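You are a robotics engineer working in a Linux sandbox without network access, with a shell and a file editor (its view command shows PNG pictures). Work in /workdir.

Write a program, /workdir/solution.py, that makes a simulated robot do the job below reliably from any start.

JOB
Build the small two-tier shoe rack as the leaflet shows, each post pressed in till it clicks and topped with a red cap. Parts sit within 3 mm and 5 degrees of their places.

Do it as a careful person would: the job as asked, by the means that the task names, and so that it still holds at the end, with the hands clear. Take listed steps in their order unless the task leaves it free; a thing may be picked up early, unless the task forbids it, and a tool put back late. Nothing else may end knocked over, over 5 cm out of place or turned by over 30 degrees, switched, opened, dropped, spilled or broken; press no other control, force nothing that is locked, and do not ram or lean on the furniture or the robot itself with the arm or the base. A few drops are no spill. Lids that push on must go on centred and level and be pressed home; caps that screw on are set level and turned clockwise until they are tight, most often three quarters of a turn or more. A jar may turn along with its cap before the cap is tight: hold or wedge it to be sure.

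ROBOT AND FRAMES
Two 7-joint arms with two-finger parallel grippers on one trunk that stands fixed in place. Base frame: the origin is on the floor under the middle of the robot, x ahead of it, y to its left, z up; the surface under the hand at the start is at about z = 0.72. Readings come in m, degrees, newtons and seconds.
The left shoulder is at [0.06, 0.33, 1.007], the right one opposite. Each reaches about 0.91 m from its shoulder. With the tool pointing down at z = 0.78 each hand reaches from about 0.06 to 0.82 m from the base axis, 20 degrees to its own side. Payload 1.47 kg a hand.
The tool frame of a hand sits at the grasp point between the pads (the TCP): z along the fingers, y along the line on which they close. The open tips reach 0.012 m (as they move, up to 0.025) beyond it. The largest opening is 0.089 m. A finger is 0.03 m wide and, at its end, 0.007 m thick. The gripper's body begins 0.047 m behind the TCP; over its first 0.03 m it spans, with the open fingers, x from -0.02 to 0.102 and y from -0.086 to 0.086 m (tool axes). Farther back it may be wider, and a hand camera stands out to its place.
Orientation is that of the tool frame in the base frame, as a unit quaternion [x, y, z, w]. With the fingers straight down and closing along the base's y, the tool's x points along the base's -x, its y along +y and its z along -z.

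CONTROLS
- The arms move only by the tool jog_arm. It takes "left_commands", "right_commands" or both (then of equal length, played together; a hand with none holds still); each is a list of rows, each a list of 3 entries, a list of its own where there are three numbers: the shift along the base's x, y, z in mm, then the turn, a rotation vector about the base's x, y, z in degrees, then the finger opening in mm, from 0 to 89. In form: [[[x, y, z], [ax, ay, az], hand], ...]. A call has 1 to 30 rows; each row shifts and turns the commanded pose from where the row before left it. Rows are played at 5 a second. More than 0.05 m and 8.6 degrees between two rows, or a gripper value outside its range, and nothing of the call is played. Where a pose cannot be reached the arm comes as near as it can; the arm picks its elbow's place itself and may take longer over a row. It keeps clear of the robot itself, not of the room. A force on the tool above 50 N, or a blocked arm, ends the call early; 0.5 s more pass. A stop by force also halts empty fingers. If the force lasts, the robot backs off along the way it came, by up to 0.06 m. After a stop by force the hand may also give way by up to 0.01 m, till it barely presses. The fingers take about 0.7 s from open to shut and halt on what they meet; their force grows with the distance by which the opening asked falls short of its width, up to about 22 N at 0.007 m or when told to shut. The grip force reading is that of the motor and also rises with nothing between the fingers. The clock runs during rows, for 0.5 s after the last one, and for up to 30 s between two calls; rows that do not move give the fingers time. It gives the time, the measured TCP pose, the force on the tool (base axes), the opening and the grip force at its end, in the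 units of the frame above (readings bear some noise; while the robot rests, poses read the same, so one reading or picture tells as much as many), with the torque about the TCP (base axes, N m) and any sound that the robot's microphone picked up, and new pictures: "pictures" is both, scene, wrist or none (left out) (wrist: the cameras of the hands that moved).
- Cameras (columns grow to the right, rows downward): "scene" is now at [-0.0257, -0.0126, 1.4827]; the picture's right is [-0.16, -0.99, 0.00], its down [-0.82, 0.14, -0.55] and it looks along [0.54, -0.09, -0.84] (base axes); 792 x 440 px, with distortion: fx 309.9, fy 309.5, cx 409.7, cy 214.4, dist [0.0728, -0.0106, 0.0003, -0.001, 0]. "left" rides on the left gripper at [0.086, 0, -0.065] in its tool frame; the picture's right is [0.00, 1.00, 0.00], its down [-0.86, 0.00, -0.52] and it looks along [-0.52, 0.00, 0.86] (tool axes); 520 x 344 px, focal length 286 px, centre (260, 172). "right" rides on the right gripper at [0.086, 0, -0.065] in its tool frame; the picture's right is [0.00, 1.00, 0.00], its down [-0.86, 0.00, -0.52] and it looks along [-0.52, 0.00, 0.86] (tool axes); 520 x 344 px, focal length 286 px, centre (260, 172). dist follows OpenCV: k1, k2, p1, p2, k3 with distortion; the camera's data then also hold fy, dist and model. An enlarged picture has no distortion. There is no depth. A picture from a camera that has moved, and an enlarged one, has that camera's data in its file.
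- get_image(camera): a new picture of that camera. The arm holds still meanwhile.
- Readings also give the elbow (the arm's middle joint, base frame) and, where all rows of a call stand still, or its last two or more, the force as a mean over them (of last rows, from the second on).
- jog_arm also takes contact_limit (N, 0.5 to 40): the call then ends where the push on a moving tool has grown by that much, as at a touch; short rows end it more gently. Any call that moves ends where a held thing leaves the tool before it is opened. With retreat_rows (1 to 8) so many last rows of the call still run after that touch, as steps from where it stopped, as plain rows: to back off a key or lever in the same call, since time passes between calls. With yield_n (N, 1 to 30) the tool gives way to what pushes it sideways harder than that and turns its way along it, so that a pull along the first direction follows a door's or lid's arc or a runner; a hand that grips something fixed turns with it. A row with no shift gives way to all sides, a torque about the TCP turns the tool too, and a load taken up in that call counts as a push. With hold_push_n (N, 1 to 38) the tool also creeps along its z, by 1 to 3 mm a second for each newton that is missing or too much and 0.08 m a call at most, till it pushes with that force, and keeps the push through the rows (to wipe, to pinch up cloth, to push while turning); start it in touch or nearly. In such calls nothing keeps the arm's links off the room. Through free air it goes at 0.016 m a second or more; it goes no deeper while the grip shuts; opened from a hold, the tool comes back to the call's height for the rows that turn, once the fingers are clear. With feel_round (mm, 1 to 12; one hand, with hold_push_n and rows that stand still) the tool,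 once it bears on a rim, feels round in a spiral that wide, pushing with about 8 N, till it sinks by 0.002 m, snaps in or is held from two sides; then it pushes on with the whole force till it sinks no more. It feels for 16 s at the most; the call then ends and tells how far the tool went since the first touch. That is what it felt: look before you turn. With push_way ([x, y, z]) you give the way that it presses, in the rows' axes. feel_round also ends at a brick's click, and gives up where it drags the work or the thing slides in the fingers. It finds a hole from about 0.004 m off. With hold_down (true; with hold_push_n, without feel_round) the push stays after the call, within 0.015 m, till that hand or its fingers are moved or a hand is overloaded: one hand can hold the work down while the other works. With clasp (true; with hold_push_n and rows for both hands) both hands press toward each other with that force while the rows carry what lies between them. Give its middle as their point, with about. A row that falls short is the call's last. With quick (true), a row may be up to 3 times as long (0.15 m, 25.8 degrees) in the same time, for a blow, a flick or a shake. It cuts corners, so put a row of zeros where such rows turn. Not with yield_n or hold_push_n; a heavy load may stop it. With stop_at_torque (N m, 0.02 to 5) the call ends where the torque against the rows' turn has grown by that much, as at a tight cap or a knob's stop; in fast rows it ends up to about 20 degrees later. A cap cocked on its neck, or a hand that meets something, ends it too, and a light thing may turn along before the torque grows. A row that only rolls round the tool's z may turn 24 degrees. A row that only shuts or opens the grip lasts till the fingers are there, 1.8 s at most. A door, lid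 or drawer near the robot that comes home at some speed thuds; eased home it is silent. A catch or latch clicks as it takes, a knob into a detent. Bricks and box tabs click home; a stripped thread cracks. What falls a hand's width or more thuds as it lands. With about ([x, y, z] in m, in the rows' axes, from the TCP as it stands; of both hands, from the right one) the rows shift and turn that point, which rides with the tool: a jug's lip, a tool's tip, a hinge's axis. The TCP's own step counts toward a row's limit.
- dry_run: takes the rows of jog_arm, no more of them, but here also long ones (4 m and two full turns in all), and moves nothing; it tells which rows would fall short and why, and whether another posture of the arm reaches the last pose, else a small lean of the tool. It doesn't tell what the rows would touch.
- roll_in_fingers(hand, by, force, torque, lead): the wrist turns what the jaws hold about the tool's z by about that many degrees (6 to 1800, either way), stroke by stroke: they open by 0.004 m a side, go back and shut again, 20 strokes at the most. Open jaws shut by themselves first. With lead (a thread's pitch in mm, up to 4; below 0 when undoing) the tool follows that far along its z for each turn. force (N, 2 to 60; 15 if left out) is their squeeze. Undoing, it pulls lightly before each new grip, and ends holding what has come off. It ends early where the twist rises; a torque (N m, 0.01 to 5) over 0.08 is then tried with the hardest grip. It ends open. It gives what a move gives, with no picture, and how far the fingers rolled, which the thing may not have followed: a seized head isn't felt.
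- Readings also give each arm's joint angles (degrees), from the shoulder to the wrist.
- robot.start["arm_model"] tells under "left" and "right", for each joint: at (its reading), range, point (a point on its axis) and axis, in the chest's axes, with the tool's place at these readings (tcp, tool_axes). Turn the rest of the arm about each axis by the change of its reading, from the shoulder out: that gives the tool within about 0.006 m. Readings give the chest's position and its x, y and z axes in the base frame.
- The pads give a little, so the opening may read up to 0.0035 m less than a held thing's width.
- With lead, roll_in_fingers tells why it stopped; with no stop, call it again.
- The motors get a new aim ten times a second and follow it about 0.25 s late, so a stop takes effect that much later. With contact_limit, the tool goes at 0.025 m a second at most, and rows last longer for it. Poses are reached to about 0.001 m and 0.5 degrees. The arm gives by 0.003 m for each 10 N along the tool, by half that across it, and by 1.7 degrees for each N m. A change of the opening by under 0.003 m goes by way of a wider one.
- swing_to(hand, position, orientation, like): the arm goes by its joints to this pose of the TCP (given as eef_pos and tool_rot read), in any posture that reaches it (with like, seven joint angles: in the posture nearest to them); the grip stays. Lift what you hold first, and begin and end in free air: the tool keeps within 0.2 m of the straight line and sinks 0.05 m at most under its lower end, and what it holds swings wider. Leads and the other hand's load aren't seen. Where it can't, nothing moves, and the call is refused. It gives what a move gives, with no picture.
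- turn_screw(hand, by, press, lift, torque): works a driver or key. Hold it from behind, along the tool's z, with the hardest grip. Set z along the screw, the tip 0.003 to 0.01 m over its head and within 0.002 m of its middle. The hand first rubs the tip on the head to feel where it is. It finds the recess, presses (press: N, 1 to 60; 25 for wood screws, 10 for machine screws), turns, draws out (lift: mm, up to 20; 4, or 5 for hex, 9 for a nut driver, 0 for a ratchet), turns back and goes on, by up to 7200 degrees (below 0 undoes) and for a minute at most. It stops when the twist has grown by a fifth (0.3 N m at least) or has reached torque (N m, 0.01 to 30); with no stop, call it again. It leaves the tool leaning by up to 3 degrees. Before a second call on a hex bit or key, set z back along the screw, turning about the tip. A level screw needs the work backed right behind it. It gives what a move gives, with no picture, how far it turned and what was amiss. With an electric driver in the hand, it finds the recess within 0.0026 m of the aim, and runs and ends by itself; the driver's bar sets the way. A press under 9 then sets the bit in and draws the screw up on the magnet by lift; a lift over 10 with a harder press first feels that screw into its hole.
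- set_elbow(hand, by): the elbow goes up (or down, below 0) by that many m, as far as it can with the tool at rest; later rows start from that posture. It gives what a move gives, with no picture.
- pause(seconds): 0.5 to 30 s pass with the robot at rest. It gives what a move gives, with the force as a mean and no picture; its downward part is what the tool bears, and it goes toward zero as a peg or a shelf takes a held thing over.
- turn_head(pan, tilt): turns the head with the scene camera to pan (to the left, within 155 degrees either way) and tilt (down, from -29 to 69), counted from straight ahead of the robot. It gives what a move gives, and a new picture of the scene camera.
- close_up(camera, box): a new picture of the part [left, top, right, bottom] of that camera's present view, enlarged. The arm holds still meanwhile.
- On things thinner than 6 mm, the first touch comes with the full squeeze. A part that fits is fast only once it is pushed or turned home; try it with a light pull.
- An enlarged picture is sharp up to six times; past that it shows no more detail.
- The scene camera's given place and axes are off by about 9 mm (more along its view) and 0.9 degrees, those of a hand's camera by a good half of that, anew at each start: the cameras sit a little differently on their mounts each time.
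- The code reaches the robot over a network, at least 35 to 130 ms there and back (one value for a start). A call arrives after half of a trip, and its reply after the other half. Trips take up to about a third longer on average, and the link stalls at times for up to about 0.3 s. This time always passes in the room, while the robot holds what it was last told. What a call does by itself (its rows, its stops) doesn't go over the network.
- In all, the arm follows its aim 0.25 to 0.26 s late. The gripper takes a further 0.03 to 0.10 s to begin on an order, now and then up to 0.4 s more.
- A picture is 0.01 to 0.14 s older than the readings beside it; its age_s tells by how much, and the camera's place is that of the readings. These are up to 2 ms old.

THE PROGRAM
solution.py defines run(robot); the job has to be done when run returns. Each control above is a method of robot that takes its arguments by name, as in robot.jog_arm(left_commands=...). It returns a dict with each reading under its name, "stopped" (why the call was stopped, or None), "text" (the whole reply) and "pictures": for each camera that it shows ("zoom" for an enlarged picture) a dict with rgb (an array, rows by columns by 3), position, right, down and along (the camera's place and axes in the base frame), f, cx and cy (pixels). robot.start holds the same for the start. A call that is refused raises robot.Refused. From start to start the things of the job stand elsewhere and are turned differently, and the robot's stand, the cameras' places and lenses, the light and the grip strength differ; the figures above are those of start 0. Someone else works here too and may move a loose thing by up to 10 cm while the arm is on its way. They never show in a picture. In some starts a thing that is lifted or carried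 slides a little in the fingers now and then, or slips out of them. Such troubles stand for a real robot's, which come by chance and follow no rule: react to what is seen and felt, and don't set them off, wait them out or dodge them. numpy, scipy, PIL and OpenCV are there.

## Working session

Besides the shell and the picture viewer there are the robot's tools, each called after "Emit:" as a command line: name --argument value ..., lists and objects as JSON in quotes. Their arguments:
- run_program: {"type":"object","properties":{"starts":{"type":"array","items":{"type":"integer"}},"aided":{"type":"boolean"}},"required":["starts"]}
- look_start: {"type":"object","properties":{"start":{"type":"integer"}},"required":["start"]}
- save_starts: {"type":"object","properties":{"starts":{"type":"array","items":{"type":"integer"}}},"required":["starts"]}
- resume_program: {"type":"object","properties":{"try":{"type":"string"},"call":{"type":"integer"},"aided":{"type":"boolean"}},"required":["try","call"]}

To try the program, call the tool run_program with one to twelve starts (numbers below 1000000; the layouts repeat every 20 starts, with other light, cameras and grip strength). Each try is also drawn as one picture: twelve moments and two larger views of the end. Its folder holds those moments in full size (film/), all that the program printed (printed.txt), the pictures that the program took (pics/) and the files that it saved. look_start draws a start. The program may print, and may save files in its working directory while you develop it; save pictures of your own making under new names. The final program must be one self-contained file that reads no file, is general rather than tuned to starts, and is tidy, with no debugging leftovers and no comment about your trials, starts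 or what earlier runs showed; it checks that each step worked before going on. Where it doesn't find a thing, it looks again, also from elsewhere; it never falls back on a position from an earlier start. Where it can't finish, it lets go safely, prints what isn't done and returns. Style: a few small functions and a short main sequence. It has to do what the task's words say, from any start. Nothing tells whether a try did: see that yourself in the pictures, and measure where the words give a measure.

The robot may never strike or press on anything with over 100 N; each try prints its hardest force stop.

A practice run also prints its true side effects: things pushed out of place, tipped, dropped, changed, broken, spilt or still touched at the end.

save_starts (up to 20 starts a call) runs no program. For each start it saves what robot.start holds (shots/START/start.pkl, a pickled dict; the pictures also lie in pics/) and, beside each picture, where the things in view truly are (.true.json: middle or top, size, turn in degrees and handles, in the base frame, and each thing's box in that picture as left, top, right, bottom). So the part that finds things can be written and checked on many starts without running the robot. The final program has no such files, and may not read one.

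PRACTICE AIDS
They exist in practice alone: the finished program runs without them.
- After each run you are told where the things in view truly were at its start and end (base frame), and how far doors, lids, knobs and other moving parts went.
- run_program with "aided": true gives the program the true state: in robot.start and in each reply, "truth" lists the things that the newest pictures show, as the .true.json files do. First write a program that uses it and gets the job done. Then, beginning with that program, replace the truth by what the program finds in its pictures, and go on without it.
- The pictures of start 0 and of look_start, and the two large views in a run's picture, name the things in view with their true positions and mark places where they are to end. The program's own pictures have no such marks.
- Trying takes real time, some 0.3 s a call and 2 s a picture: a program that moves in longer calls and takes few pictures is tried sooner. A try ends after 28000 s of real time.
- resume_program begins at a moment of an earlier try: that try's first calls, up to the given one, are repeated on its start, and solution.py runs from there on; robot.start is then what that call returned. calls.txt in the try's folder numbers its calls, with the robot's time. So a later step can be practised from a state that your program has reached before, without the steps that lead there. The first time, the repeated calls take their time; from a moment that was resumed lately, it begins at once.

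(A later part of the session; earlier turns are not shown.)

```bash
cd /workdir && cat src/3_*.py src/4_*.py
```

```text
# ---------------------------------------------------------------- the arms

SIDES = {"left": 1, "right": -1}
DOWN = pose(turn=180 * Y)
HAND_CAMERA = pose_of_axes((0.086, 0, -0.065), Y, (-0.856, 0, -0.517), (-0.517, 0, 0.856))
UPPER_ARM, FOREARM, WRIST_OFFSET, TOOL_LENGTH = 0.2977, 0.3511, 0.076, 0.247
WIDE_OPEN = 0.089
REST_JOINTS = [-20, -30, -28, 127, -14, 80, 18]


def tool_turn(yaw, tilt=0):
    """Fingers down, turned about the vertical, then tilted towards the camera's side."""
    return pose(turn=yaw * Z) @ DOWN @ pose(turn=tilt * Y)


def finger_boxes(opening):
    """The fingers as boxes in the tool's frame, each as its x, y and z ranges."""
    gap, tip = opening / 2, 0.025 - 0.013 * (opening / WIDE_OPEN) ** 3
    steps = [(0.015, 0.008, tip - 0.02, tip), (0.015, 0.02, -0.03, tip - 0.02),
             (0.02, 0.042, -0.06, tip - 0.04)]
    return [((-half, half), sorted((s * gap, s * (gap + thick))), (top, end))
            for half, thick, top, end in steps for s in (-1, 1)]


def hand_boxes(opening):
    return finger_boxes(opening) + [((-0.025, 0.025), (-0.066, 0.066), (-0.1, -0.045)),
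                                    ((-0.043, 0.043), (-0.058, 0.058), (-0.3, -0.1)),
                                    ((-0.062, -0.03), (-0.02, 0.02), (-0.15, -0.08)),
                                    ((0.03, 0.107), (-0.025, 0.025), (-0.125, -0.044))]


def box_gaps(frames, boxes, balls):
    """For each frame, the least gap between its boxes and the balls."""
    boxes = np.array(boxes, np.float32)
    local = abs(apply(inv(frames), balls[:, :3]).astype(np.float32)[:, :, None] - boxes.mean(2))
    beyond = local - np.ptp(boxes, axis=2) / 2
    gaps = norm(np.maximum(beyond, 0), axis=-1) + np.minimum(beyond.max(-1), 0)
    return (gaps.min(2) - balls[:, 3]).min(1)


class Rig:
    """The robot, its latest readings, and how its cameras truly sit on their mounts."""

    def __init__(self, robot):
        self.robot = robot
        self.readings = dict(robot.start)
        self.pictures = dict(robot.start["pictures"])
        self.mounts = {camera: pose() for camera in ("scene", *SIDES)}
        self.hands = [Hand(self, side) for side in SIDES]
        self.sounds = []

    def call(self, control, **arguments):
        try:
            reply = getattr(self.robot, control)(**arguments)
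        except self.robot.Refused as reason:
            raise Setback(f"{control} was refused ({reason})") from reason
        self.readings.update(reply)
        self.pictures.update(reply.get("pictures") or {})
        self.sounds.append(str(reply.get("heard", "")))
        return reply

    def view(self, camera, points):
        """A new picture, enlarged as far as it can be with these points in it."""
        whole = dict(self.pictures[camera])
        if camera in SIDES:
            frame = self.hand(camera).pose @ HAND_CAMERA
            whole.update(zip(("right", "down", "along", "position"), frame[:3].T))
        wide = View(whole, self.mounts[camera])
        pixels = np.clip(wide.project(np.asarray(points)), 0, wide.size)
        half = np.clip(np.max((np.ptp(pixels, axis=0) + 16) / wide.size), 1 / 6, 1) * wide.size / 2
        middle = np.clip((pixels.min(0) + pixels.max(0)) / 2, half, wide.size - half)
        corners = np.round([*(middle - half), *(middle + half)], 1).tolist()
        view = View(self.call("close_up", camera=camera, box=corners)["pictures"]["zoom"],
                    self.mounts[camera])
        view.camera = camera
        hands = [self.hand(camera)] if camera in SIDES else self.hands
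        view.covered = view.mask_of([b for hand in hands for b in hand.bodies(camera in SIDES)], 3)
        return view

    def hand(self, side):
        return next(hand for hand in self.hands if hand.side == side)


class Hand:
    """One arm: its geometry and its plain moves."""

    def __init__(self, rig, side):
        self.rig, self.side, self.sign = rig, side, SIDES[side]
        chest = pose_of_axes(rig.readings["chest position"], *rig.readings["chest axes"])
        self.shoulder = apply(chest, [rig.readings["arm_model"][side]["point"][0]])[0]
        self.rest = shifted(tool_turn(180 + 60 * self.sign), (0.25, 0.62 * self.sign, 1.05))
        self.asked = WIDE_OPEN

    def reading(self, name):
        return np.array(self.rig.readings[f"{self.side}_{name}"])

    @property
    def pose(self):
        turn = Rotation.from_quat(self.reading("tool_rot")).as_rotvec(degrees=True)
        return pose(self.reading("eef_pos"), turn)

    def bodies(self, fingers_only):
        opening = float(self.reading("opening"))
        boxes = finger_boxes(opening) if fingers_only else hand_boxes(opening)
        bodies = [apply(self.pose, box(*ranges)) for ranges in boxes]
        if not fingers_only:
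            ball = lathe((-0.05, 0.02), (-0.02, 0.05), (0.02, 0.05), (0.05, 0.02))
            wrist, elbow = self.posture(self.pose)[0], self.reading("elbow")
            outside = unit(np.cross(wrist - elbow, np.cross(elbow - self.shoulder, wrist - elbow)))
            bodies += [np.vstack([ball + wrist, ball + joint])
                       for joint in (apply(self.pose, [-TOOL_LENGTH * Z]), elbow + 0.085 * outside)]
        return bodies

    def posture(self, tools):
        """For tool poses: the wrist's place, the reach to spare, and the last joint's twist."""
        along = tools[..., :3, 2]
        flange = tools[..., :3, 3] - TOOL_LENGTH * along
        level = unit((flange - self.shoulder) * (1, 1, 0))
        outward = unit(level - dot(level, along)[..., None] * along)
        wrist = flange - WRIST_OFFSET * outward
        spare = UPPER_ARM + FOREARM - norm(wrist - self.shoulder, axis=-1)
        twist = np.arctan2(dot(outward, tools[..., :3, 1]), dot(outward, tools[..., :3, 0]))
        return wrist, spare, np.degrees(twist)

    def route(self, targets, step=0.04):
        """The poses from here through the targets, turning the way that the wrist allows."""
        poses, twist = [self.pose], self.sign * self.reading("joint angles")[6]
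        for end in targets:
            start, turn = poses[-1], turn_between(poses[-1], end)

            def leg(count, spin):
                shares = np.linspace(0, 1, count + 1)[:, None]
                turns = (Rotation.from_rotvec(shares * spin * Z, degrees=True)
                         * Rotation.from_rotvec(shares * turn, degrees=True))
                frames = np.tile(start, (count + 1, 1, 1))
                frames[:, :3, :3] = turns.as_matrix() @ start[:3, :3]
                return shifted(frames, shares * (end[:3, 3] - start[:3, 3]))

            twists = np.unwrap(self.posture(leg(24, 0))[2], period=360)
            twist += twists[-1] - twists[0]
            spin = -360 * np.sign(twist) if abs(twist) > 184 else 0
            twist += spin
            fine = leg(24, spin)
            angle = sum(norm(turn_between(a, b)) for a, b in zip(fine, fine[1:]))
            poses += list(leg(int(max(distance(start, end) / step, angle / 7.5)) + 1, spin)[1:])
        return np.array(poses)

    def play(self, rows, **limits):
        """Plays rows of (shift, turn). Tells whether they all ran."""
        rows = [[(1000 * np.array(shift)).tolist(), np.array(turn, float).tolist(), 1000 * self.asked]
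                for shift, turn in rows]
        return not any(self.rig.call("jog_arm", **{f"{self.side}_commands": rows[k:k + 30]},
                                     **limits)["stopped"] for k in range(0, len(rows), 30))

    def move(self, *targets, step=0.04):
        """Goes through the targets. Tells whether it arrived."""
        poses = self.route(targets, step)
        self.play([(b[:3, 3] - a[:3, 3], turn_between(a, b)) for a, b in zip(poses, poses[1:])])
        return distance(self.pose, poses[-1]) < 0.012 and norm(turn_between(self.pose, poses[-1])) < 4

    def settle(self, target):
        """Goes to a pose near by and takes out what error is left."""
        self.move(target, step=0.02)
        for _ in range(3):
            now = self.pose
            shift, turn = target[:3, 3] - now[:3, 3], turn_between(now, target)
            if norm(shift) < 0.0006 and norm(turn) < 0.2:
                return
            self.move(shifted(pose(turn=0.7 * turn) @ shifted(now, -now[:3, 3]),
                              now[:3, 3] + 0.7 * shift))
        if distance(self.pose, target) > 0.004:
            raise Setback("the hand did not get where it should")

    def lower(self, drop, force, step):
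        """Goes straight down until it feels this force. Tells whether it got all the way."""
        count = int(drop / step) + 1
        return self.play([(-drop / count * Z, 0 * Z)] * count, contact_limit=force)

    def press(self, force, slide=0 * Z, **feeling):
        """Presses down with this force for a moment. Tells whether the hand sank meanwhile."""
        height = self.pose[2, 3]
        self.play([(slide / 6, 0 * Z)] * 6, hold_push_n=force, push_way=[0, 0, -1], **feeling)
        return self.pose[2, 3] < height - 0.005

    def fingers(self, opening):
        self.asked = opening
        self.play([(0 * Z, 0 * Z)] * 2)

    def holds(self, kind):
        return kind.width - 0.0035 < self.reading("opening") < 2 * kind.radius + 0.0035

    def unfold(self):
        """Swings to the resting pose, with the elbow up and the wrist untwisted."""
        if abs(self.reading("joint angles") - REST_JOINTS).max() > 15:
            with suppress(Setback):  # the arm can work on in the posture that it has
                self.rig.call("swing_to", hand=self.side, position=self.rest[:3, 3].tolist(),
                              orientation=Rotation.from_matrix(self.rest[:3, :3]).as_quat().tolist(),
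                              like=REST_JOINTS)


# ---------------------------------------------------------------- what is where

BOARD_HEIGHT = 0.731
FLAT_SLACK = (0.01, 0.01, 0.0002, 0.05, 0.05, 3)
LYING = [pose(turn=yaw * Z) for yaw in range(0, 180, 2)]


class Bench:
    """The rack as far as it is built, the loose parts and the leaflet."""

    def __init__(self, rig):
        self.rig = rig
        self.rack = None     # the lower tier's pose
        self.origin = None   # its pose when first seen
        self.leaflet = None
        self.built = []      # (kind, index of its seat)
        self.loose = []
        self.taken = []      # parts as they lay when they were picked up
        self.refuted = []    # finds that a close look did not bear out

    @property
    def board(self):
        return self.rack[2, 3]

    def open_seats(self, kind):
        return [k for k in range(len(kind.seats)) if (kind, k) not in self.built]

    def next_seat(self):
        """The first open seat in the leaflet's order, as (kind, index), or None."""
        return next(((kind, k) for kind in STEPS for k in self.open_seats(kind)), None)

    def built_parts(self):
        return [Part(kind, self.rack @ kind.seats[k]) for kind, k in self.built]

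    def rack_shape(self):
        shape = Shape(list(TIER.pieces), list(TIER.blanks))
        for kind, k in self.built:
            bodies = shape.pieces if kind in (POST, RAIL) else shape.blanks
            bodies += Part(kind, kind.seats[k]).bodies()
        return shape

    def rack_bodies(self):
        shape = self.rack_shape()
        return [apply(self.rack, body) for body in shape.pieces + shape.blanks]

    def leaflet_bodies(self):
        return [] if self.leaflet is None else [apply(self.leaflet, LEAFLET.pieces[0])]

    def note_clutter(self, view, but=None, rack=True):
        """Marks where other known things show in the view."""
        bodies = [body for part in self.loose if part is not but for body in part.bodies()]
        view.cluttered = view.mask_of(bodies + (self.rack_bodies() if rack else []), 1)
        return view

    def holders(self):
        """The stands that parts have been seen in, each as a frame and balls."""
        return [(shifted(self.origin, (part.pose - self.origin)[:3, 3] * (1, 1, 0)), balls)
                for part in self.loose + self.taken for balls in part.kind.holder
                if abs(part.pose[2, 3] - self.board - part.kind.heights[0]) < 0.004]

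    def balls(self, but=None, holders=True):
        """Everything that a hand must keep clear of."""
        tier = [chain((-0.108, y, 0.012), (0.108, y, 0.012), 0.013) for y in (-0.14, 0.14)]
        tier += [chain((x, -0.13, 0.013), (x, 0.13, 0.013), 0.006, 0.02) for x in NOTCHES]
        tier += [[(x, y, 0.03, 0.013)] for x, y in CORNERS]
        groups = [(self.rack, np.vstack(tier))] + (self.holders() if holders else [])
        if self.leaflet is not None:
            groups += [(self.leaflet, chain((0.005, -0.205, z), (0.005, 0.205, z), 0.016, 0.03))
                       for z in np.linspace(0.01, 0.29, 10)]
        balls = [np.column_stack([apply(frame, b[:, :3]), b[:, 3]]) for frame, b in groups]
        return np.vstack(balls + [part.balls() for part in self.built_parts() + self.loose
                                  if part is not but])

    def area(self, sideways=(-0.62, 0.56)):
        """The corners of the space in which parts may lie, or of a stretch of it."""
        return apply(self.origin, np.vstack([box((-0.27, 0.34), sideways, (0,)),
                                             box((0.2,), np.clip(sideways, -0.42, 0.2), (0.17,))]))

    def find_rack(self, view, middles):
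        """Finds the lower tier in a view by its two dark bars."""
        height = middles[0, 2] - 0.012
        bars = [bar if bar[0, 0] > 0 else bar @ HALF_TURN
                for bar in stick_guesses(RAIL, view, middles, LYING, 8)]
        guesses = [shifted(bar @ pose(0.14 * side * Y), (height - bar[2, 3]) * Z)
                   for bar in bars for side in (-1, 1)]
        shape, best = self.rack_shape(), 0.5
        for guess in guesses:
            frame = fit(shape, guess, [view], (0.01, 0.01, 0.01, 1, 1, 3))
            share = min(support(shape, frame, [view], lambda edges: edges.points[:, 1] * side > 0)
                        for side in (-1, 1))
            if share > best:
                yaw = np.degrees(np.arctan2(frame[1, 0], frame[0, 0]))
                self.rack, best = pose((*frame[:2, 3], height), yaw * Z), share
        return best > 0.5

    def follow_rack(self, views):
        """Updates the rack's pose, in case it was moved. The first view is the scene camera's."""
        starts = [self.rack @ pose((x, y, 0)) for x, y in product((0, 0.012, -0.012), repeat=2)]
        frame, share = best_fit(self.rack_shape(), starts, views, FLAT_SLACK)
        if share > 0.55:
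            self.rack = frame
            return share
        views[0].cluttered = views[0].mask([])
        if not self.find_rack(views[0], grid(self.rack[:2, 3], 0.2, 0.32, self.board + 0.012)):
            raise Setback("the rack is not to be seen")
        self.rack = fit(self.rack_shape(), self.rack, views, FLAT_SLACK)
        return support(self.rack_shape(), self.rack, views)

    def calibrate(self, views, mount_slack, rack_slack, reaches, matched=None):
        """Fits the rack's pose and the mounts of the cameras named in mount_slack together."""
        cameras = list(mount_slack)

        def mount(values, camera):
            change = values[6 + 6 * cameras.index(camera):] if camera in cameras else np.zeros(6)
            return self.rig.mounts[camera] @ nudge(change)

        def model(values):
            rack = self.rack @ nudge(values)
            return [inv(view.given @ mount(values, view.camera)) @ rack for view in views]

        slack = np.concatenate([rack_slack] + [np.repeat(mount_slack[c], 3) for c in cameras])
        values = align(self.rack_shape(), views, model, slack, reaches, matched)
        self.rack = self.rack @ nudge(values)
        self.rig.mounts = {camera: mount(values, camera) for camera in self.rig.mounts}
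        for view in views:
            view.pose = view.given @ self.rig.mounts[view.camera]
        return min(np.median([support(self.rack_shape(), self.rack, [view]) for view in views
                              if view.camera == camera]) for camera in cameras)

    def rack_edges(self, view):
        """The rack's edges in a view whose camera may be well off its given place."""
        shifts = sorted(product(0.016 * np.arange(-3, 4), repeat=2), key=norm)
        frame, _ = best_fit(self.rack_shape(), [self.rack @ pose((x, y, 0)) for x, y in shifts],
                            [view], (0.01, 0.01, 0.01, 1, 1, 2), 0.7)
        return match_edges(self.rack_shape(), view, inv(view.pose) @ frame, 0.002)

    def find_leaflet(self, view):
        """Finds the leaflet that leans behind the rack."""
        starts = [self.rack @ pose((x, y, -0.011), yaw * Z) @ pose(turn=27 * Y)
                  for yaw, x, y in product((0, 9, -9), (0.19, 0.15, 0.23),
                                           (0, -0.04, 0.04, -0.08, 0.08, -0.12, 0.12))]
        frame, share = best_fit(LEAFLET, starts, [view], (0.03, 0.03, 0.001, 0.1, 2, 6), 0.9,
                                reaches=(0.03, 0.015, 0.008, 0.004, 0.002))
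        self.leaflet = frame if share > 0.3 else starts[0]

    def survey(self, view, wanted):
        """Checks the loose parts that the view should show, and searches it for the missing ones.

        Parts of the wanted kind are also sought where they may have fallen.
        """
        view.covered |= view.mask_of(self.leaflet_bodies(), 1)
        for part in list(self.loose) if view.camera == "scene" else []:
            if self.note_clutter(view, but=part).shows(part.spine()):
                part.pose = fit(part.shape, part.pose, [view], FLAT_SLACK)
                if belief(part, view) < 0.6:
                    self.loose.remove(part)
        searches = [(kind, stances, kind.heights[0]) for kind, stances
                    in ((POST, [UPRIGHT]), (RAIL, LYING), (ROD, LYING), (CAP, [UPRIGHT]))]
        searches += [(wanted, LYING, height) for height in wanted.heights[1:]]
        for kind, stances, height in searches:
            while self.missing(kind) > 0:
                if not self.find_parts(kind, self.note_clutter(view), stances, height):
                    break

    def missing(self, kind):
        return len(self.open_seats(kind)) - len(self.loose_parts(kind))

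    def loose_parts(self, kind):
        return [part for part in self.loose if part.kind is kind]

    def find_parts(self, kind, view, stances, height):
        """Adds the parts of a kind that fit the view well. Tells whether there were any."""
        low, high = self.area().min(0)[:2], self.area().max(0)[:2]
        if kind is CAP:
            view.covered |= view.mask_of([body for part in self.built_parts() if part.kind is CAP
                                          for body in part.bodies()], 4)
            guesses = [shifted(UPRIGHT, spot) for spot in red_guesses(view, self.board + height)
                       if (low < spot[:2]).all() and (spot[:2] < high).all()]
        else:
            middles = grid((low + high) / 2, *(high - low) / 2, self.board + height)
            middles = middles[sample(view.covered, view.project(middles), 1) == 0]
            guesses = stick_guesses(kind, view, middles, stances, 16)
        parts = [refit(Part(kind, guess), [view], self.board)[0] for guess in guesses]
        count = len(self.loose)
        for part in sorted(parts, key=lambda part: -belief(part, view)):
            doubts = sum(other.kind is kind and distance(other.pose, part.pose) < 0.015
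                         for other in self.refuted)
            if (self.missing(kind) > 0 and doubts < 2 and not self.collides(part)
                    and belief(part, self.note_clutter(view)) > 0.5):
                self.loose.append(part)
        return len(self.loose) > count

    def seated(self, kind, seat, views):
        """How well the views bear out that a seat is filled."""
        built, self.built = self.built, [entry for entry in self.built if entry != (kind, seat)]
        views = [self.note_clutter(view, rack=kind is not CAP) for view in views]
        self.built = built
        frame = fit(kind.shape, self.rack @ kind.seats[seat], views, (0.0003,) * 3 + (0.2,) * 3,
                    reaches=(0.002, 0.0012))
        if kind is RAIL and notch_evidence(frame, views) < 0:
            return 0
        return support(kind.shape, frame, views)

    def collides(self, part):
        """Whether the part would lie within another one."""
        mine, others = part.balls(), self.balls(but=part, holders=False)
        gaps = norm(mine[:, None, :3] - others[:, :3], axis=-1) - mine[:, None, 3] - others[:, 3]
        return gaps.min() < -0.008
```

```bash
cd /workdir && cat src/5_*.py
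```

```text
# ---------------------------------------------------------------- choosing grasps and ways

TRAVEL_HEIGHT = 0.215  # of the lowest point of a hand, over the board
ROBOT_FRONT = 0.13     # how far the trunk and the arms' bases stand out
SPINS = [pose(turn=angle * X) for angle in range(0, 360, 15)]


def grasps(part, board, rough):
    """Tool poses from which the part can be gripped, each with a cost for being off its middle.

    Rough ones do only for moving it to a better place.
    """
    kind, axis = part.kind, part.pose[:3, 0]
    yaws, tilts, rolls, shifts = range(0, 360, 15), (0, 12, 24, -12, -24), (0,), (0,)
    if abs(axis[2]) < 0.7:
        yaws = np.degrees(np.arctan2(axis[1], axis[0])) + np.array([0, 180])
        rolls += (10, -10, 20, -20) * (kind is ROD)
        shifts += (0.02, -0.02) * (kind is RAIL)
        shifts += (0.045, -0.045, 0.07, -0.07, 0.09, -0.09) * (rough and kind in (RAIL, ROD))
        shifts += (-0.04, -0.07, -0.1) * (rough and kind is POST)
    if axis[2] < 0.7 and kind in (POST, CAP) or rough:
        tilts += (36, 44, 52, 60)
    fingers = np.vstack([box(*ranges) for ranges in finger_boxes(kind.opening)[:2]])
    tools, costs = [], []
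    for yaw, tilt, roll, shift in product(yaws, tilts, rolls, shifts):
        pinch = apply(part.pose, [(kind.pinch + shift) * X])[0]
        tool = shifted(tool_turn(yaw, tilt) @ pose(turn=roll * X), pinch) @ pose(-0.013 * Z)
        tips = apply(tool, fingers * (1, 0, 1))[:, 2].min()
        lift = max(pinch[2] - kind.depth - tips, board + 0.002 - apply(tool, fingers)[:, 2].min())
        tools.append(shifted(tool, lift * (Z - tool[:3, 1] * tool[2, 1])))
        costs.append(20 * abs(shift))
    return np.array(tools), np.array(costs)


def centred(grip):
    """A part's pose in the tool's frame once the pads have centred it and squared it up."""
    along, across = unit(grip[:3, 0] * (1, 0, 1)), np.copysign(1, grip[1, 1]) * Y
    return pose_of_axes(grip[:3, 3] * (1, 0, 1), along, across, np.cross(along, across))


def equivalents(kind, frames):
    """The poses in which a part of this kind fills these places equally well."""
    turns = SPINS if kind.round else [pose()]
    if kind is ROD:
        turns = turns + [HALF_TURN @ turn for turn in turns]
    return np.array([frame @ turn for frame in frames for turn in turns])


@dataclass
class Plan:
    cost: float
    hand: Hand
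    part: Part
    grasp: np.ndarray


class Planner:
    """Weighs tool poses by reach, tilt, twist and the room around the hand."""

    def __init__(self, bench):
        self.bench = bench
        self.balked = []  # tool poses at which the fingers met something unknown
        self.variety = 0  # grows with each setback, so that the next try goes another way
        self.chance = np.random.default_rng(0)

    def whim(self, count):
        return self.variety * self.chance.random(count)

    def high_enough(self, tools):
        """How far tool poses must rise to pass over the rack."""
        corners = np.vstack([box(*ranges) for ranges in hand_boxes(0.04)])
        return self.bench.board + TRAVEL_HEIGHT - apply(tools, corners)[..., 2].min(-1)

    def ways_out(self, tools, kind, slanted):
        """For each pose, the one just clear of the part's seat, and the one at travel height."""
        clear = shifted(tools, (kind.engage + 0.008) * Z)
        away = tools[..., :3, 2] / np.minimum(tools[..., 2:3, 2], -0.3) if slanted else Z
        return clear, shifted(clear, np.maximum(self.high_enough(clear), 0)[..., None] * away)

    def room(self, hand, tools, opening, balls):
        """The least gap around the hand and the forearm in each pose."""
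        boxes = hand_boxes(opening)
        nearest = apply(tools, np.vstack([box(*ranges) for ranges in boxes[4:]])).min(-2)
        over_board, ahead = nearest[:, 2] - self.bench.board - 0.008, nearest[:, 0] - ROBOT_FRONT
        wrist = hand.posture(tools)[0]
        forearm = np.stack([wrist + share * (hand.shoulder + 0.15 * Z - wrist)
                            for share in (0, 0.12, 0.24)], axis=1)
        tall = balls[balls[:, 2] > self.bench.board + 0.02]
        beside = (norm(forearm[:, :, None] - tall[:, :3], axis=-1) - tall[:, 3]).min((1, 2)) - 0.06
        return np.minimum.reduce([box_gaps(tools, boxes, balls), over_board, ahead, beside])

    def costs(self, hand, stages, opening, balls):
        """The cost of each option, given as poses at its stages; infinite where it can't be done."""
        _, spare, twist = hand.posture(stages)
        tilt = np.degrees(np.arccos(np.clip(-stages[0, :, 2, 2], -1, 1)))
        spare, folded, cost = spare.min(0), spare.max(0), np.full(stages.shape[1], np.inf)
        fine = (spare > 0.006) & (folded < 0.505) & (tilt < 62)
        if fine.any():
            room = np.min([self.room(hand, tools[fine], opening, balls) for tools in stages], axis=0)
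            cost[fine] = np.where(room > -0.005, 2 * np.maximum(1 - room / 0.012, 0) ** 2, np.inf)
        strain = np.maximum(1 - spare / 0.035, 0) ** 2 + np.maximum((folded - 0.46) / 0.045, 0) ** 2
        other_arm = norm(stages[0, :, :2, 3] - hand.shoulder[:2] * (1, -1), axis=-1)
        strain += np.maximum((0.3 - other_arm) / 0.06, 0) ** 2
        return cost + tilt / 40 + strain - 0.4 * spare + 0.2 + 0.7 * (twist[0] / 180) ** 6

    def approaches(self, hand, tools, kind, balls):
        """For each tool pose its cost and the poses on the better way out."""
        options = []
        for slanted in (False, True):
            clear, high = self.ways_out(tools, kind, slanted)
            stages = np.array([tools, clear, (2 * clear + high) / 3, (clear + 2 * high) / 3, high])
            options.append((self.costs(hand, stages, kind.opening, balls) + 0.05 * slanted, high))
            if options[0][0].min() < 0.6 and len(tools) > 1:
                break
        costs, highs = (np.array(values) for values in zip(*options))
        return costs.min(0), clear, highs[costs.argmin(0), np.arange(len(tools))]

    def landing(self, hand, part, grip, goals, near=None):
        """The best tool pose that puts the part at one of the goals: cost, pose, clear, high."""
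        tools = goals @ inv(grip)
        tools = tools[tools[:, 2, 2] < -0.45]
        if not len(tools):
            return np.inf, None, None, None
        costs, clear, high = self.approaches(hand, tools, part.kind, self.bench.balls(but=part))
        if near is not None:
            costs = costs + [norm(turn_between(near, tool)) / 60 for tool in tools]
        best = costs.argmin()
        return costs[best], tools[best], clear[best], high[best]

    def plan(self, parts, goals, hands, rough=False):
        """The best way to bring one of the parts to one of the goals, or None."""
        options = []
        for hand, part in product(hands, parts):
            tools, extra = grasps(part, self.bench.board, rough)
            extra = extra + 1.5 * distance(part.pose, goals[0]) + self.whim(len(tools))
            for balked in self.balked:
                extra += 2 * (distance(balked, part.pose) < 0.09) * (tools[:, :3, 1] @ balked[:3, 1]) ** 4
            costs = extra + self.approaches(hand, tools, part.kind, self.bench.balls(but=part))[0]
            options += [Plan(cost, hand, part, tool) for cost, tool in zip(costs, tools)
                        if np.isfinite(cost)]
        best, weighed = None, {}
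        for option in sorted(options, key=lambda option: option.cost):
            if best and option.cost > best.cost:
                break
            grip = inv(option.grasp) @ option.part.pose
            key = (option.hand, *np.round(grip[:3, 0], 1), *np.round(grip[:3, 3], 2))
            if key not in weighed:
                weighed[key] = self.landing(option.hand, option.part, grip, goals)[0]
            option.cost += weighed[key]
            if option.cost < (best.cost if best else np.inf):
                best = option
        return best

    def viewpoints(self, hand, point, part=None, standoff=0.3, unlike=()):
        """Tool poses at travel height whose camera looks at the point, with their costs."""
        cameras = np.array([tool_turn(yaw, tilt) @ HAND_CAMERA
                            for yaw in range(0, 360, 30) for tilt in (-12, 0, 15, 30)])
        sight = cameras[:, :3, 2]
        tools = shifted(cameras, point - cameras[:, :3, 3] - standoff * sight) @ inv(HAND_CAMERA)
        tools = shifted(tools, np.maximum(self.high_enough(tools), 0)[:, None] * sight / sight[:, 2:])
        balls = self.bench.balls(part)
        costs = self.costs(hand, tools[None], WIDE_OPEN, balls + (0, 0, 0, 0.01))
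        slant = np.degrees(np.arccos(-sight[:, 2]))
        for view in unlike:
            costs += 4 * (sight @ unit(point - view.pose[:3, 3]) > 0.92)
        for weight, length in ((1, standoff + 0.01), (0.5, 0.5)) if part is not None else ():
            line = [((-0.008, 0.008), (-0.008, 0.008), (0, length))]
            costs += weight * (box_gaps(tools @ HAND_CAMERA, line, balls) < 0.004)
        if part is not None and part.kind is POST and part.stands:
            costs += np.maximum(30 - slant, 0) / 8
        elif part is not None and part.kind is CAP or standoff > 0.3:
            costs += slant / 25
        return tools, costs + self.whim(len(tools))

    def way(self, hand, end, load=None):
        """Targets that bring the hand, and its load, safely to the end."""
        start, balls = hand.pose, self.bench.balls(but=load and load.part)
        vias = [(*apply(self.bench.rack, [(x, y, 0)])[0, :2], max(start[2, 3], end[2, 3]) + up)
                for up in (0, 0.07, 0.14) for x in (0, -0.2, 0.06) for y in (0, -0.24, 0.24)]
        ways = sorted(([shifted(tool, via - tool[:3, 3]) for tool in (start, end)] + [end]
                       for via in vias),
                      key=lambda way: distance(start, way[0]) + distance(way[0], end))
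        best = -np.inf, None
        for way in [[end]] + ways:
            poses = hand.route(way, 0.02)
            gaps = self.room(hand, poses, float(hand.reading("opening")), balls)
            if load:
                gaps = np.minimum(gaps, box_gaps(poses @ load.grip, load.part.kind.bulk, balls))
            margins = np.minimum(gaps, hand.posture(poses)[1] + 0.012)
            best = max(best, (margins.min(), way), key=lambda option: option[0])
            if best[0] > min(0.018, margins[0] - 0.003, margins[-1] - 0.003):
                break
        return best[1]
```

```bash
cd /workdir && cat src/6_*.py
```

```text
# ---------------------------------------------------------------- the job

FIRM_GRIP = (0.0007, 0.0002, 0.0015, 0.1, 0.4, 0.1)  # how well a held part's pose is known
SLID_GRIP = (0.008, 0.0003, 0.008, 0.2, 8, 0.2)      # and once it has slid or swung between the pads
ATTEMPTS = 8                                         # setbacks allowed for one seat


@dataclass
class Load:
    """A part in the fingers."""
    hand: Hand
    part: Part
    grip: np.ndarray   # its pose in the tool's frame
    place: np.ndarray  # where it lay
    grasp: np.ndarray  # the tool's pose as it was gripped


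class Builder:
    def __init__(self, robot):
        self.rig = Rig(robot)
        self.bench = Bench(self.rig)
        self.planner = Planner(self.bench)
        self.load = None

    def travel(self, hand, end):
        """Brings one hand to a pose at travel height, with the other one out of the way."""
        for other in self.rig.hands:
            if other is not hand:
                self.park(other)
        arrived = hand.move(*self.planner.way(hand, end, self.load))
        self.check_load()
        if not arrived:
            raise Setback("the arm was stopped on its way")

    def rise(self, hand):
        lift = self.planner.high_enough(hand.pose)
        if lift > 0.005:
            hand.move(shifted(hand.pose, lift * Z), step=0.02)

    def park(self, hand):
        if distance(hand.pose, hand.rest) > 0.03:
            self.rise(hand)
            hand.move(*self.planner.way(hand, hand.rest))
            hand.unfold()

    def check_load(self):
        if self.load and not self.load.hand.holds(self.load.part.kind):
            name, self.load = self.load.part.kind.name, None
            raise Setback(f"a {name} is not in the fingers")

    def rack_view(self, camera, extra=()):
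        corners = apply(self.bench.rack, box((-0.13, 0.13), (-0.165, 0.165), (0, 0.2)))
        return self.bench.note_clutter(self.rig.view(camera, [*corners, *extra]), rack=False)

    def locate_rack(self):
        """Turns the head until it finds the lower tier."""
        for pan, tilt in ((0, 55), (25, 50), (-25, 50), (0, 40), (0, 66)):
            self.rig.call("turn_head", pan=pan, tilt=tilt)
            whole = View(self.rig.pictures["scene"], pose())
            middle = whole.point_at(whole.centre, BOARD_HEIGHT)
            view = self.rig.view("scene", box((-0.3, 0.3), (-0.45, 0.45), (0,)) + middle)
            if self.bench.find_rack(view, grid(middle, 0.33, 0.45, BOARD_HEIGHT + 0.012)):
                self.bench.origin = self.bench.rack
                return self.bench.find_leaflet(self.rig.view("scene", self.bench.area()))
        raise Setback("the lower tier was not found")

    def prepare(self):
        """Clears the view, finds the rack and calibrates the three cameras on it."""
        bench, rig = self.bench, self.rig
        for hand in rig.hands:
            here = hand.pose
            hand.move(shifted(here, (min(0.4 - here[0, 3], 0), 0, max(1.07 - here[2, 3], 0))))
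            hand.unfold()
        rig.mounts = {camera: pose() for camera in rig.mounts}
        self.locate_rack()
        views = [self.rack_view("scene")]
        for hand in rig.hands:
            views += self.views_round_rack(hand)
        self.park(rig.hands[-1])
        slack = {"left": (0.005, 0.5), "right": (0.005, 0.5), "scene": (0.01, 1)}
        if bench.calibrate(views, slack, (0.015, 0.015, 0.0003, 0.02, 0.02, 2),
                           (0.03, 0.006, 0.004, 0.002, 0.0012, 0.0012),
                           [bench.rack_edges(view) for view in views]) < 0.65:
            raise Setback("the cameras do not agree on the rack")
        bench.origin = bench.rack
        bench.find_leaflet(rig.view("scene", bench.area()))

    def views_round_rack(self, hand):
        """Pictures of the rack from all round, by turns slanted and from above."""
        tools, costs = self.planner.viewpoints(hand, self.bench.rack[:3, 3] + 0.02 * Z)
        twists, tilts = hand.posture(tools)[2], np.degrees(np.arcsin(tools[:, 2, 0]))
        views = []
        for twist, tilt in ((-130, -12), (-65, 30), (0, -12), (65, 30), (130, -12)):
            self.travel(hand, tools[np.argmin(costs + abs(twists - twist) / 40 + abs(tilts - tilt) / 12)])
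            views.append(self.rack_view(hand.side))
        return views

    def look_around(self, kind, thorough):
        """Surveys the bench with the scene camera and, while such parts are missing, the hands'."""
        bench = self.bench
        for hand in self.rig.hands:
            self.park(hand)
        for sideways in ((-0.62, 0.02), (-0.08, 0.56)):
            bench.survey(self.rig.view("scene", bench.area(sideways)), kind)
        for y, x in product((-0.42, -0.22, 0, 0.22, 0.42), (-0.12, 0.08)):
            if not bench.loose_parts(kind) or thorough and bench.missing(kind):
                point = apply(bench.origin, [(x, y, 0)])[0]
                hand = self.face(self.rig.hand("left" if point[1] > 0 else "right"), point,
                                 standoff=0.4)
                if hand:
                    bench.survey(self.rig.view(hand.side, box(*[(-1, 1)] * 3) + point), kind)

    def face(self, preferred, point, near=None, **options):
        """Points a hand's camera at a spot. Gives the hand that did, or None if neither can."""
        near, choices = preferred.pose if near is None else near, []
        for hand in self.rig.hands:
            tools, costs = self.planner.viewpoints(hand, point, **options)
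            costs += [norm(turn_between(near, tool)) / 120 for tool in tools] if hand is preferred else 2
            choices.append((costs.min(), hand, tools[costs.argmin()]))
        cost, hand, tool = min(choices, key=lambda choice: choice[0])
        if np.isfinite(cost):
            hand.asked = WIDE_OPEN
            with suppress(Setback):  # a picture from short of that pose may do as well
                self.travel(hand, tool)
            return hand
        return None

    def part_view(self, camera, part, margin=0.015):
        corners = np.vstack([part.balls()[:, :3] + shift for shift in box(*[(-1, 1)] * 3)
                             * (part.kind.radius + margin)])
        return self.bench.note_clutter(self.rig.view(camera, corners), but=part)

    def examine(self, plan):
        """Takes a close look at the part from two sides before it is gripped."""
        part, hand, views = plan.part, plan.hand, []
        for _ in range(2):
            hand = self.face(hand, part.pose[:3, 3], plan.grasp, part=part, unlike=views)
            if not hand:
                raise Setback(f"no way to look at a {part.kind.name}")
            views.append(self.part_view(hand.side, part, 0.025))
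        seen = pin_down(part, views, self.rig.pictures["scene"]["position"], self.bench.board)
        if seen:
            part.pose = seen.pose
            return
        self.bench.loose.remove(part)
        self.bench.refuted.append(part)
        raise Setback(f"a {part.kind.name} is not where it was")

    def still_there(self, hand, part):
        """A last look before the fingers go down. A rod's tips show only to the scene camera."""
        camera, slack = ("scene", 0.003) if part.kind is ROD else (hand.side, 0.001)
        views = [self.part_view(camera, part)]
        frame = fit(part.shape, part.pose, views, (slack,) * 3 + (0.5,) * 3)
        hidden = part.kind is ROD and not any(views[0].shows(end[None]) for end in part.spine()[::2])
        return hidden or support(part.shape, frame, views) > 0.3

    def pick(self, plan):
        hand, part, grasp = plan.hand, plan.part, plan.grasp
        kind = part.kind
        _, (clear,), (high,) = self.planner.approaches(hand, grasp[None], kind,
                                                       self.bench.balls(but=part))
        hand.asked = kind.opening
        self.travel(hand, high)
        above = shifted(grasp, 0.03 * Z)
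        hand.move(clear if clear[2, 3] > above[2, 3] else above, step=0.025)
        hand.settle(above)
        if not self.still_there(hand, part):
            hand.move(high, step=0.025)
            raise Setback(f"a {kind.name} has moved")
        if not hand.lower(0.03, force=4, step=0.003):
            hand.move(shifted(hand.pose, 0.001 * Z))
        if hand.pose[2, 3] - grasp[2, 3] > kind.slack:
            self.planner.balked.append(grasp)
            hand.move(clear, high, step=0.025)
            raise Setback(f"the fingers did not get down beside a {kind.name}")
        hand.fingers(0)
        self.bench.loose.remove(part)
        self.bench.taken.append(Part(kind, part.pose))
        self.load = Load(hand, part, centred(inv(hand.pose) @ part.pose), part.pose, hand.pose)
        if not hand.holds(kind):
            hand.fingers(kind.opening)
        hand.move(clear, step=0.008)
        hand.move(high, step=0.025)
        self.check_load()

    def measure_load(self):
        """Sees how the part sits in the fingers, and whether the rack has moved."""
        hand, part, grip = self.load.hand, self.load.part, self.load.grip
        kind, tool = part.kind, hand.pose
        part.pose = tool @ grip
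        views = [self.rack_view("scene", part.balls()[:, :3] + 0.03 * Z), self.rack_view(hand.side)]
        for view in views:
            view.cluttered |= view.mask_of(part.bodies(), 4)
        self.bench.follow_rack(views)
        views = [self.bench.note_clutter(views[0])]
        if kind is not ROD:
            views.append(self.part_view(hand.side, part))
        pads = tool @ pose(0.013 * Z)
        part.pose, share = best_fit(kind.shape, [part.pose], views, FIRM_GRIP, axes=pads)
        slides = sorted(product((0, 0.012, -0.012, 0.03, -0.03), (0, 0.01), (0, 6, -6, 14, -14)),
                        key=lambda slide: norm(np.multiply(slide, (100, 100, 0.15))))
        starts = [pads @ pose((x, 0, z), swing * Y) @ inv(pads) @ tool @ grip for x, z, swing in slides]
        slid = best_fit(kind.shape, starts[:1 if share > 0.7 else None], views, SLID_GRIP, 0.75, axes=pads)
        if slid[1] > share + 0.12:
            part.pose, share = slid
        self.check_load()
        if share < 0.4:
            raise Setback(f"the {kind.name} in the fingers was not made out")
        if kind is RAIL and notch_evidence(part.pose, views) < -0.2:
            raise Setback("the rail is the wrong way round")
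        self.load.grip = inv(tool) @ part.pose

    def landing(self, frame, near=None):
        """The tool poses that bring the held part to this pose: at it, just clear, and high above."""
        load = self.load
        goals = equivalents(load.part.kind, [frame])
        cost, *poses = self.planner.landing(load.hand, load.part, load.grip, goals, near)
        if not np.isfinite(cost):
            raise Setback(f"the {load.part.kind.name} cannot be brought to its place as it is held")
        return poses

    def set_in(self, seat):
        """Puts the held part into a seat of the rack and presses it home."""
        hand, kind, bench = self.load.hand, self.load.part.kind, self.bench
        in_sight = tool_turn(180) if kind is CAP else None  # the gripper then hides it least
        for attempt in range(4):
            tool, clear, high = self.landing(bench.rack @ kind.seats[seat], in_sight)
            aside = (bench.rack[:3, 3] - tool[:3, 3]) * (0, 0.35, 0) * (kind is POST)
            self.travel(hand, shifted(high, aside))
            self.measure_load()
            tool, clear, high = self.landing(bench.rack @ kind.seats[seat], hand.pose)
            self.travel(hand, high)
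            hand.settle(shifted(tool, (kind.engage + 0.004) * Z))
            self.check_load()
            self.rig.sounds.clear()
            if self.slides_in(tool, feel=attempt > 0) and self.pressed_home(tool):
                return self.release(clear, high)
            hand.move(clear, high, step=0.008)
            self.check_load()
        raise Setback(f"a {kind.name} would not go in")

    def slides_in(self, tool, feel):
        """Lowers the held part gently to near this tool pose, easing it in where it catches."""
        hand, kind = self.load.hand, self.load.part.kind

        def caught():
            return hand.pose[2, 3] - tool[2, 3] > (0.004 if kind is ROD else 0.006)

        if hand.lower(0.012, force=kind.push - 2, step=0.001):
            hand.lower(kind.engage - 0.007, force=kind.push - 1, step=0.002)
        for ease in (False, True, True):
            if ease and caught():
                hand.press(kind.push, slide=self.way_to_give())
            sinking = True
            while caught() and sinking:
                sinking = hand.press(kind.push)
        if caught() and feel and kind is not ROD:
            hand.press(kind.push, feel_round=3)
        return not caught()

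    def way_to_give(self):
        """How a caught part should shift: as a chamfer pushes it; a rod also away from its high end."""
        hand = self.load.hand
        shift = np.clip(0.0004 * hand.reading("contact_force") * (1, 1, 0), -0.002, 0.002)
        if self.load.part.kind is ROD:
            axis = (hand.pose @ self.load.grip)[:3, 0]
            lever = axis @ np.cross(Z, hand.reading("ft_torque"))
            shift -= 0.003 * np.clip(lever / 0.12, -1, 1) * axis
        return shift

    def pressed_home(self, tool):
        hand, kind = self.load.hand, self.load.part.kind
        for force in (kind.push, 2 * kind.push):
            hand.press(force)
            clicked = any("snap" in sound or "click" in sound for sound in self.rig.sounds)
            if clicked if kind is POST else hand.pose[2, 3] - tool[2, 3] < 0.0025:
                return True
        return False

    def release(self, clear, high):
        """Takes the weight off the part, opens the fingers and rises."""
        hand, kind, self.load = self.load.hand, self.load.part.kind, None
        hand.play([(0.00025 * max(hand.reading("contact_force")[2] - 1, 0) * Z, 0 * Z)])
        hand.fingers(kind.opening)
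        hand.move(shifted(hand.pose, (clear[2, 3] - hand.pose[2, 3]) * Z), high, step=0.02)

    def set_down(self, place):
        """Lays the held part down in this pose."""
        hand, part, grip = self.load.hand, self.load.part, self.load.grip
        tool, clear, high = self.landing(place, self.load.grasp)
        self.travel(hand, high)
        hand.settle(clear)
        hand.lower(clear[2, 3] - tool[2, 3] + 0.004, force=3, step=0.002)
        self.bench.loose.append(Part(part.kind, hand.pose @ grip))
        self.release(clear, high)

    def put_back(self):
        """Returns a held part to where it lay: as it was last seen to be held, or else as gripped."""
        if self.load:
            self.rise(self.load.hand)
            with suppress(Setback):
                self.set_down(self.load.place)
        if self.load:
            self.load.grip = inv(self.load.grasp) @ self.load.place
            self.set_down(self.load.place)

    def free_places(self, part):
        """Poses in which the part could rest on the board, roomy ones near the rack first."""
        kind, origin = part.kind, self.bench.origin
        spots = box(np.arange(-0.18, 0.1, 0.0175), np.arange(-0.35, 0.36, 0.035), (kind.radius,))
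        frames = np.array([pose(spot, yaw * Z) for spot in spots for yaw in (0, 90)])
        ends = apply(frames, [-kind.half * X, kind.half * X])[..., 0]
        frames = origin @ frames[(ends.min(1) > -0.2) & (ends.max(1) < 0.125)]
        gaps = box_gaps(frames, kind.bulk, self.bench.balls(but=part))
        remote = norm(frames[:, :2, 3] - apply(origin, [-0.16 * X])[0, :2], axis=1)
        places = []
        for k in np.argsort(0.05 * remote - np.minimum(gaps, 0.03)):
            if gaps[k] > 0.012 and len(places) < 5 and all(distance(frames[k], p) > 0.1 for p in places):
                places.append(frames[k])
        stances = [pose(), HALF_TURN] + [UPRIGHT] * (kind is CAP)
        return [place @ stance for place in places for stance in stances]

    def choose(self, kind, seat, parts):
        """A plan that brings one of the parts to the seat, or else to a place on the way there."""
        hands = self.rig.hands
        goals = equivalents(kind, [self.bench.rack @ kind.seats[seat]])
        best = self.planner.plan(parts, goals, hands), None
        cost = best[0].cost if best[0] else np.inf
        for part in parts if cost > 4 else []:
            others, self.bench.loose = self.bench.loose, [p for p in self.bench.loose if p is not part]
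            for place in self.free_places(part):
                onward = self.planner.plan([Part(kind, place)], goals, hands)
                first = onward and self.planner.plan([part], equivalents(kind, [place]), hands, True)
                if first and first.cost + onward.cost + 1 < cost:
                    best, cost = (first, place), first.cost + onward.cost + 1
            self.bench.loose = others
        if best[0] is None:
            self.bench.refuted.clear()
            raise Setback(f"no {kind.name} was found that can be taken")
        return best

    def confirm(self, hand, kind, seat):
        """Looks, from up to three sides, whether a seat is filled; measures the rack anew with it."""
        bench, entry = self.bench, (kind, seat)
        bench.built += [entry] * (entry not in bench.built)
        point = (bench.rack @ kind.seats[seat])[:3, 3] - 0.04 * Z * (kind is POST)
        for turn in (0, 120, 120):
            hand = self.face(hand, point, pose(turn=turn * Z) @ hand.pose) or hand
            views = [self.rack_view("scene"), self.rack_view(hand.side)]
            if bench.follow_rack(views) > 0.8:
                bench.calibrate(views, {"scene": (0.001, 0.1)}, FLAT_SLACK, (0.002, 0.0012))
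            if bench.seated(kind, seat, views) > 0.5:
                return True
        bench.built.remove(entry)
        return False

    def add_part(self, kind, seat):
        """Takes one part a stage further: into its seat or, where need be, to a better place."""
        plan, _ = self.choose(kind, seat, self.bench.loose_parts(kind))
        self.examine(plan)
        plan, stop = self.choose(kind, seat, [plan.part])
        self.pick(plan)
        if stop is not None:
            return self.set_down(stop)
        self.set_in(seat)
        if not self.confirm(plan.hand, kind, seat):
            raise Setback(f"a {kind.name} does not sit in its place")

    def review(self):
        """Checks the record of what is built, closely wherever the scene camera disagrees."""
        bench = self.bench
        for hand in self.rig.hands:
            self.park(hand)
        views = [self.rack_view("scene")]
        bench.follow_rack(views)
        for kind, seat in bench.built + [bench.next_seat()] * bool(bench.next_seat()):
            if (bench.seated(kind, seat, views) > 0.45) != ((kind, seat) in bench.built):
                self.confirm(self.rig.hand("left" if kind.seats[seat][1, 3] > 0 else "right"),
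                             kind, seat)

    def persist(self, step):
        """Runs step(number of setbacks so far) until it gets through, or has failed too often."""
        for setbacks in range(ATTEMPTS + 1):
            self.planner.variety = min(0.3 * setbacks, 1.5)
            try:
                self.put_back()
                return step(setbacks)
            except Setback as setback:
                if setbacks == ATTEMPTS:
                    raise
                print(f"Trying again: {setback}.")

    def fill(self, kind, seat, setbacks):
        """Works at one seat for as long as it is the next, looking round first where that is due."""
        if setbacks or seat == 0 or not self.bench.loose_parts(kind):
            self.review()
            if self.bench.next_seat() == (kind, seat):
                self.look_around(kind, thorough=kind is POST or setbacks > 1)
        for _ in range(3):
            if self.bench.next_seat() != (kind, seat):
                return
            self.add_part(kind, seat)

    def build(self):
        self.persist(lambda _: self.prepare())
        for _ in range(2 * sum(len(kind.seats) for kind in STEPS)):
            if not self.bench.next_seat():
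                self.persist(lambda _: self.review())
            if not self.bench.next_seat():
                return
            self.persist(partial(self.fill, *self.bench.next_seat()))

    def finish(self):
        """Leaves the hands empty and clear, and says how far the job got."""
        with suppress(Setback):
            self.put_back()
        if self.load:
            hand, above = self.load.hand, shifted(self.load.grasp, 0.2 * Z)
            hand.move(above)
            hand.lower(0.2, force=3, step=0.004)
            self.release(above, above)
        for hand in self.rig.hands if self.bench.origin is not None else ():
            self.park(hand)
        left = [f"{len(self.bench.open_seats(kind))} {kind.name}(s)" for kind in STEPS
                if self.bench.open_seats(kind)]
        print("Not fitted: " + ", ".join(left) if left else "The shoe rack is built.")


def run(robot):
    builder = Builder(robot)
    try:
        builder.build()
    except Setback as reason:
        print(f"Stopped: {reason}.")
    builder.finish()
```

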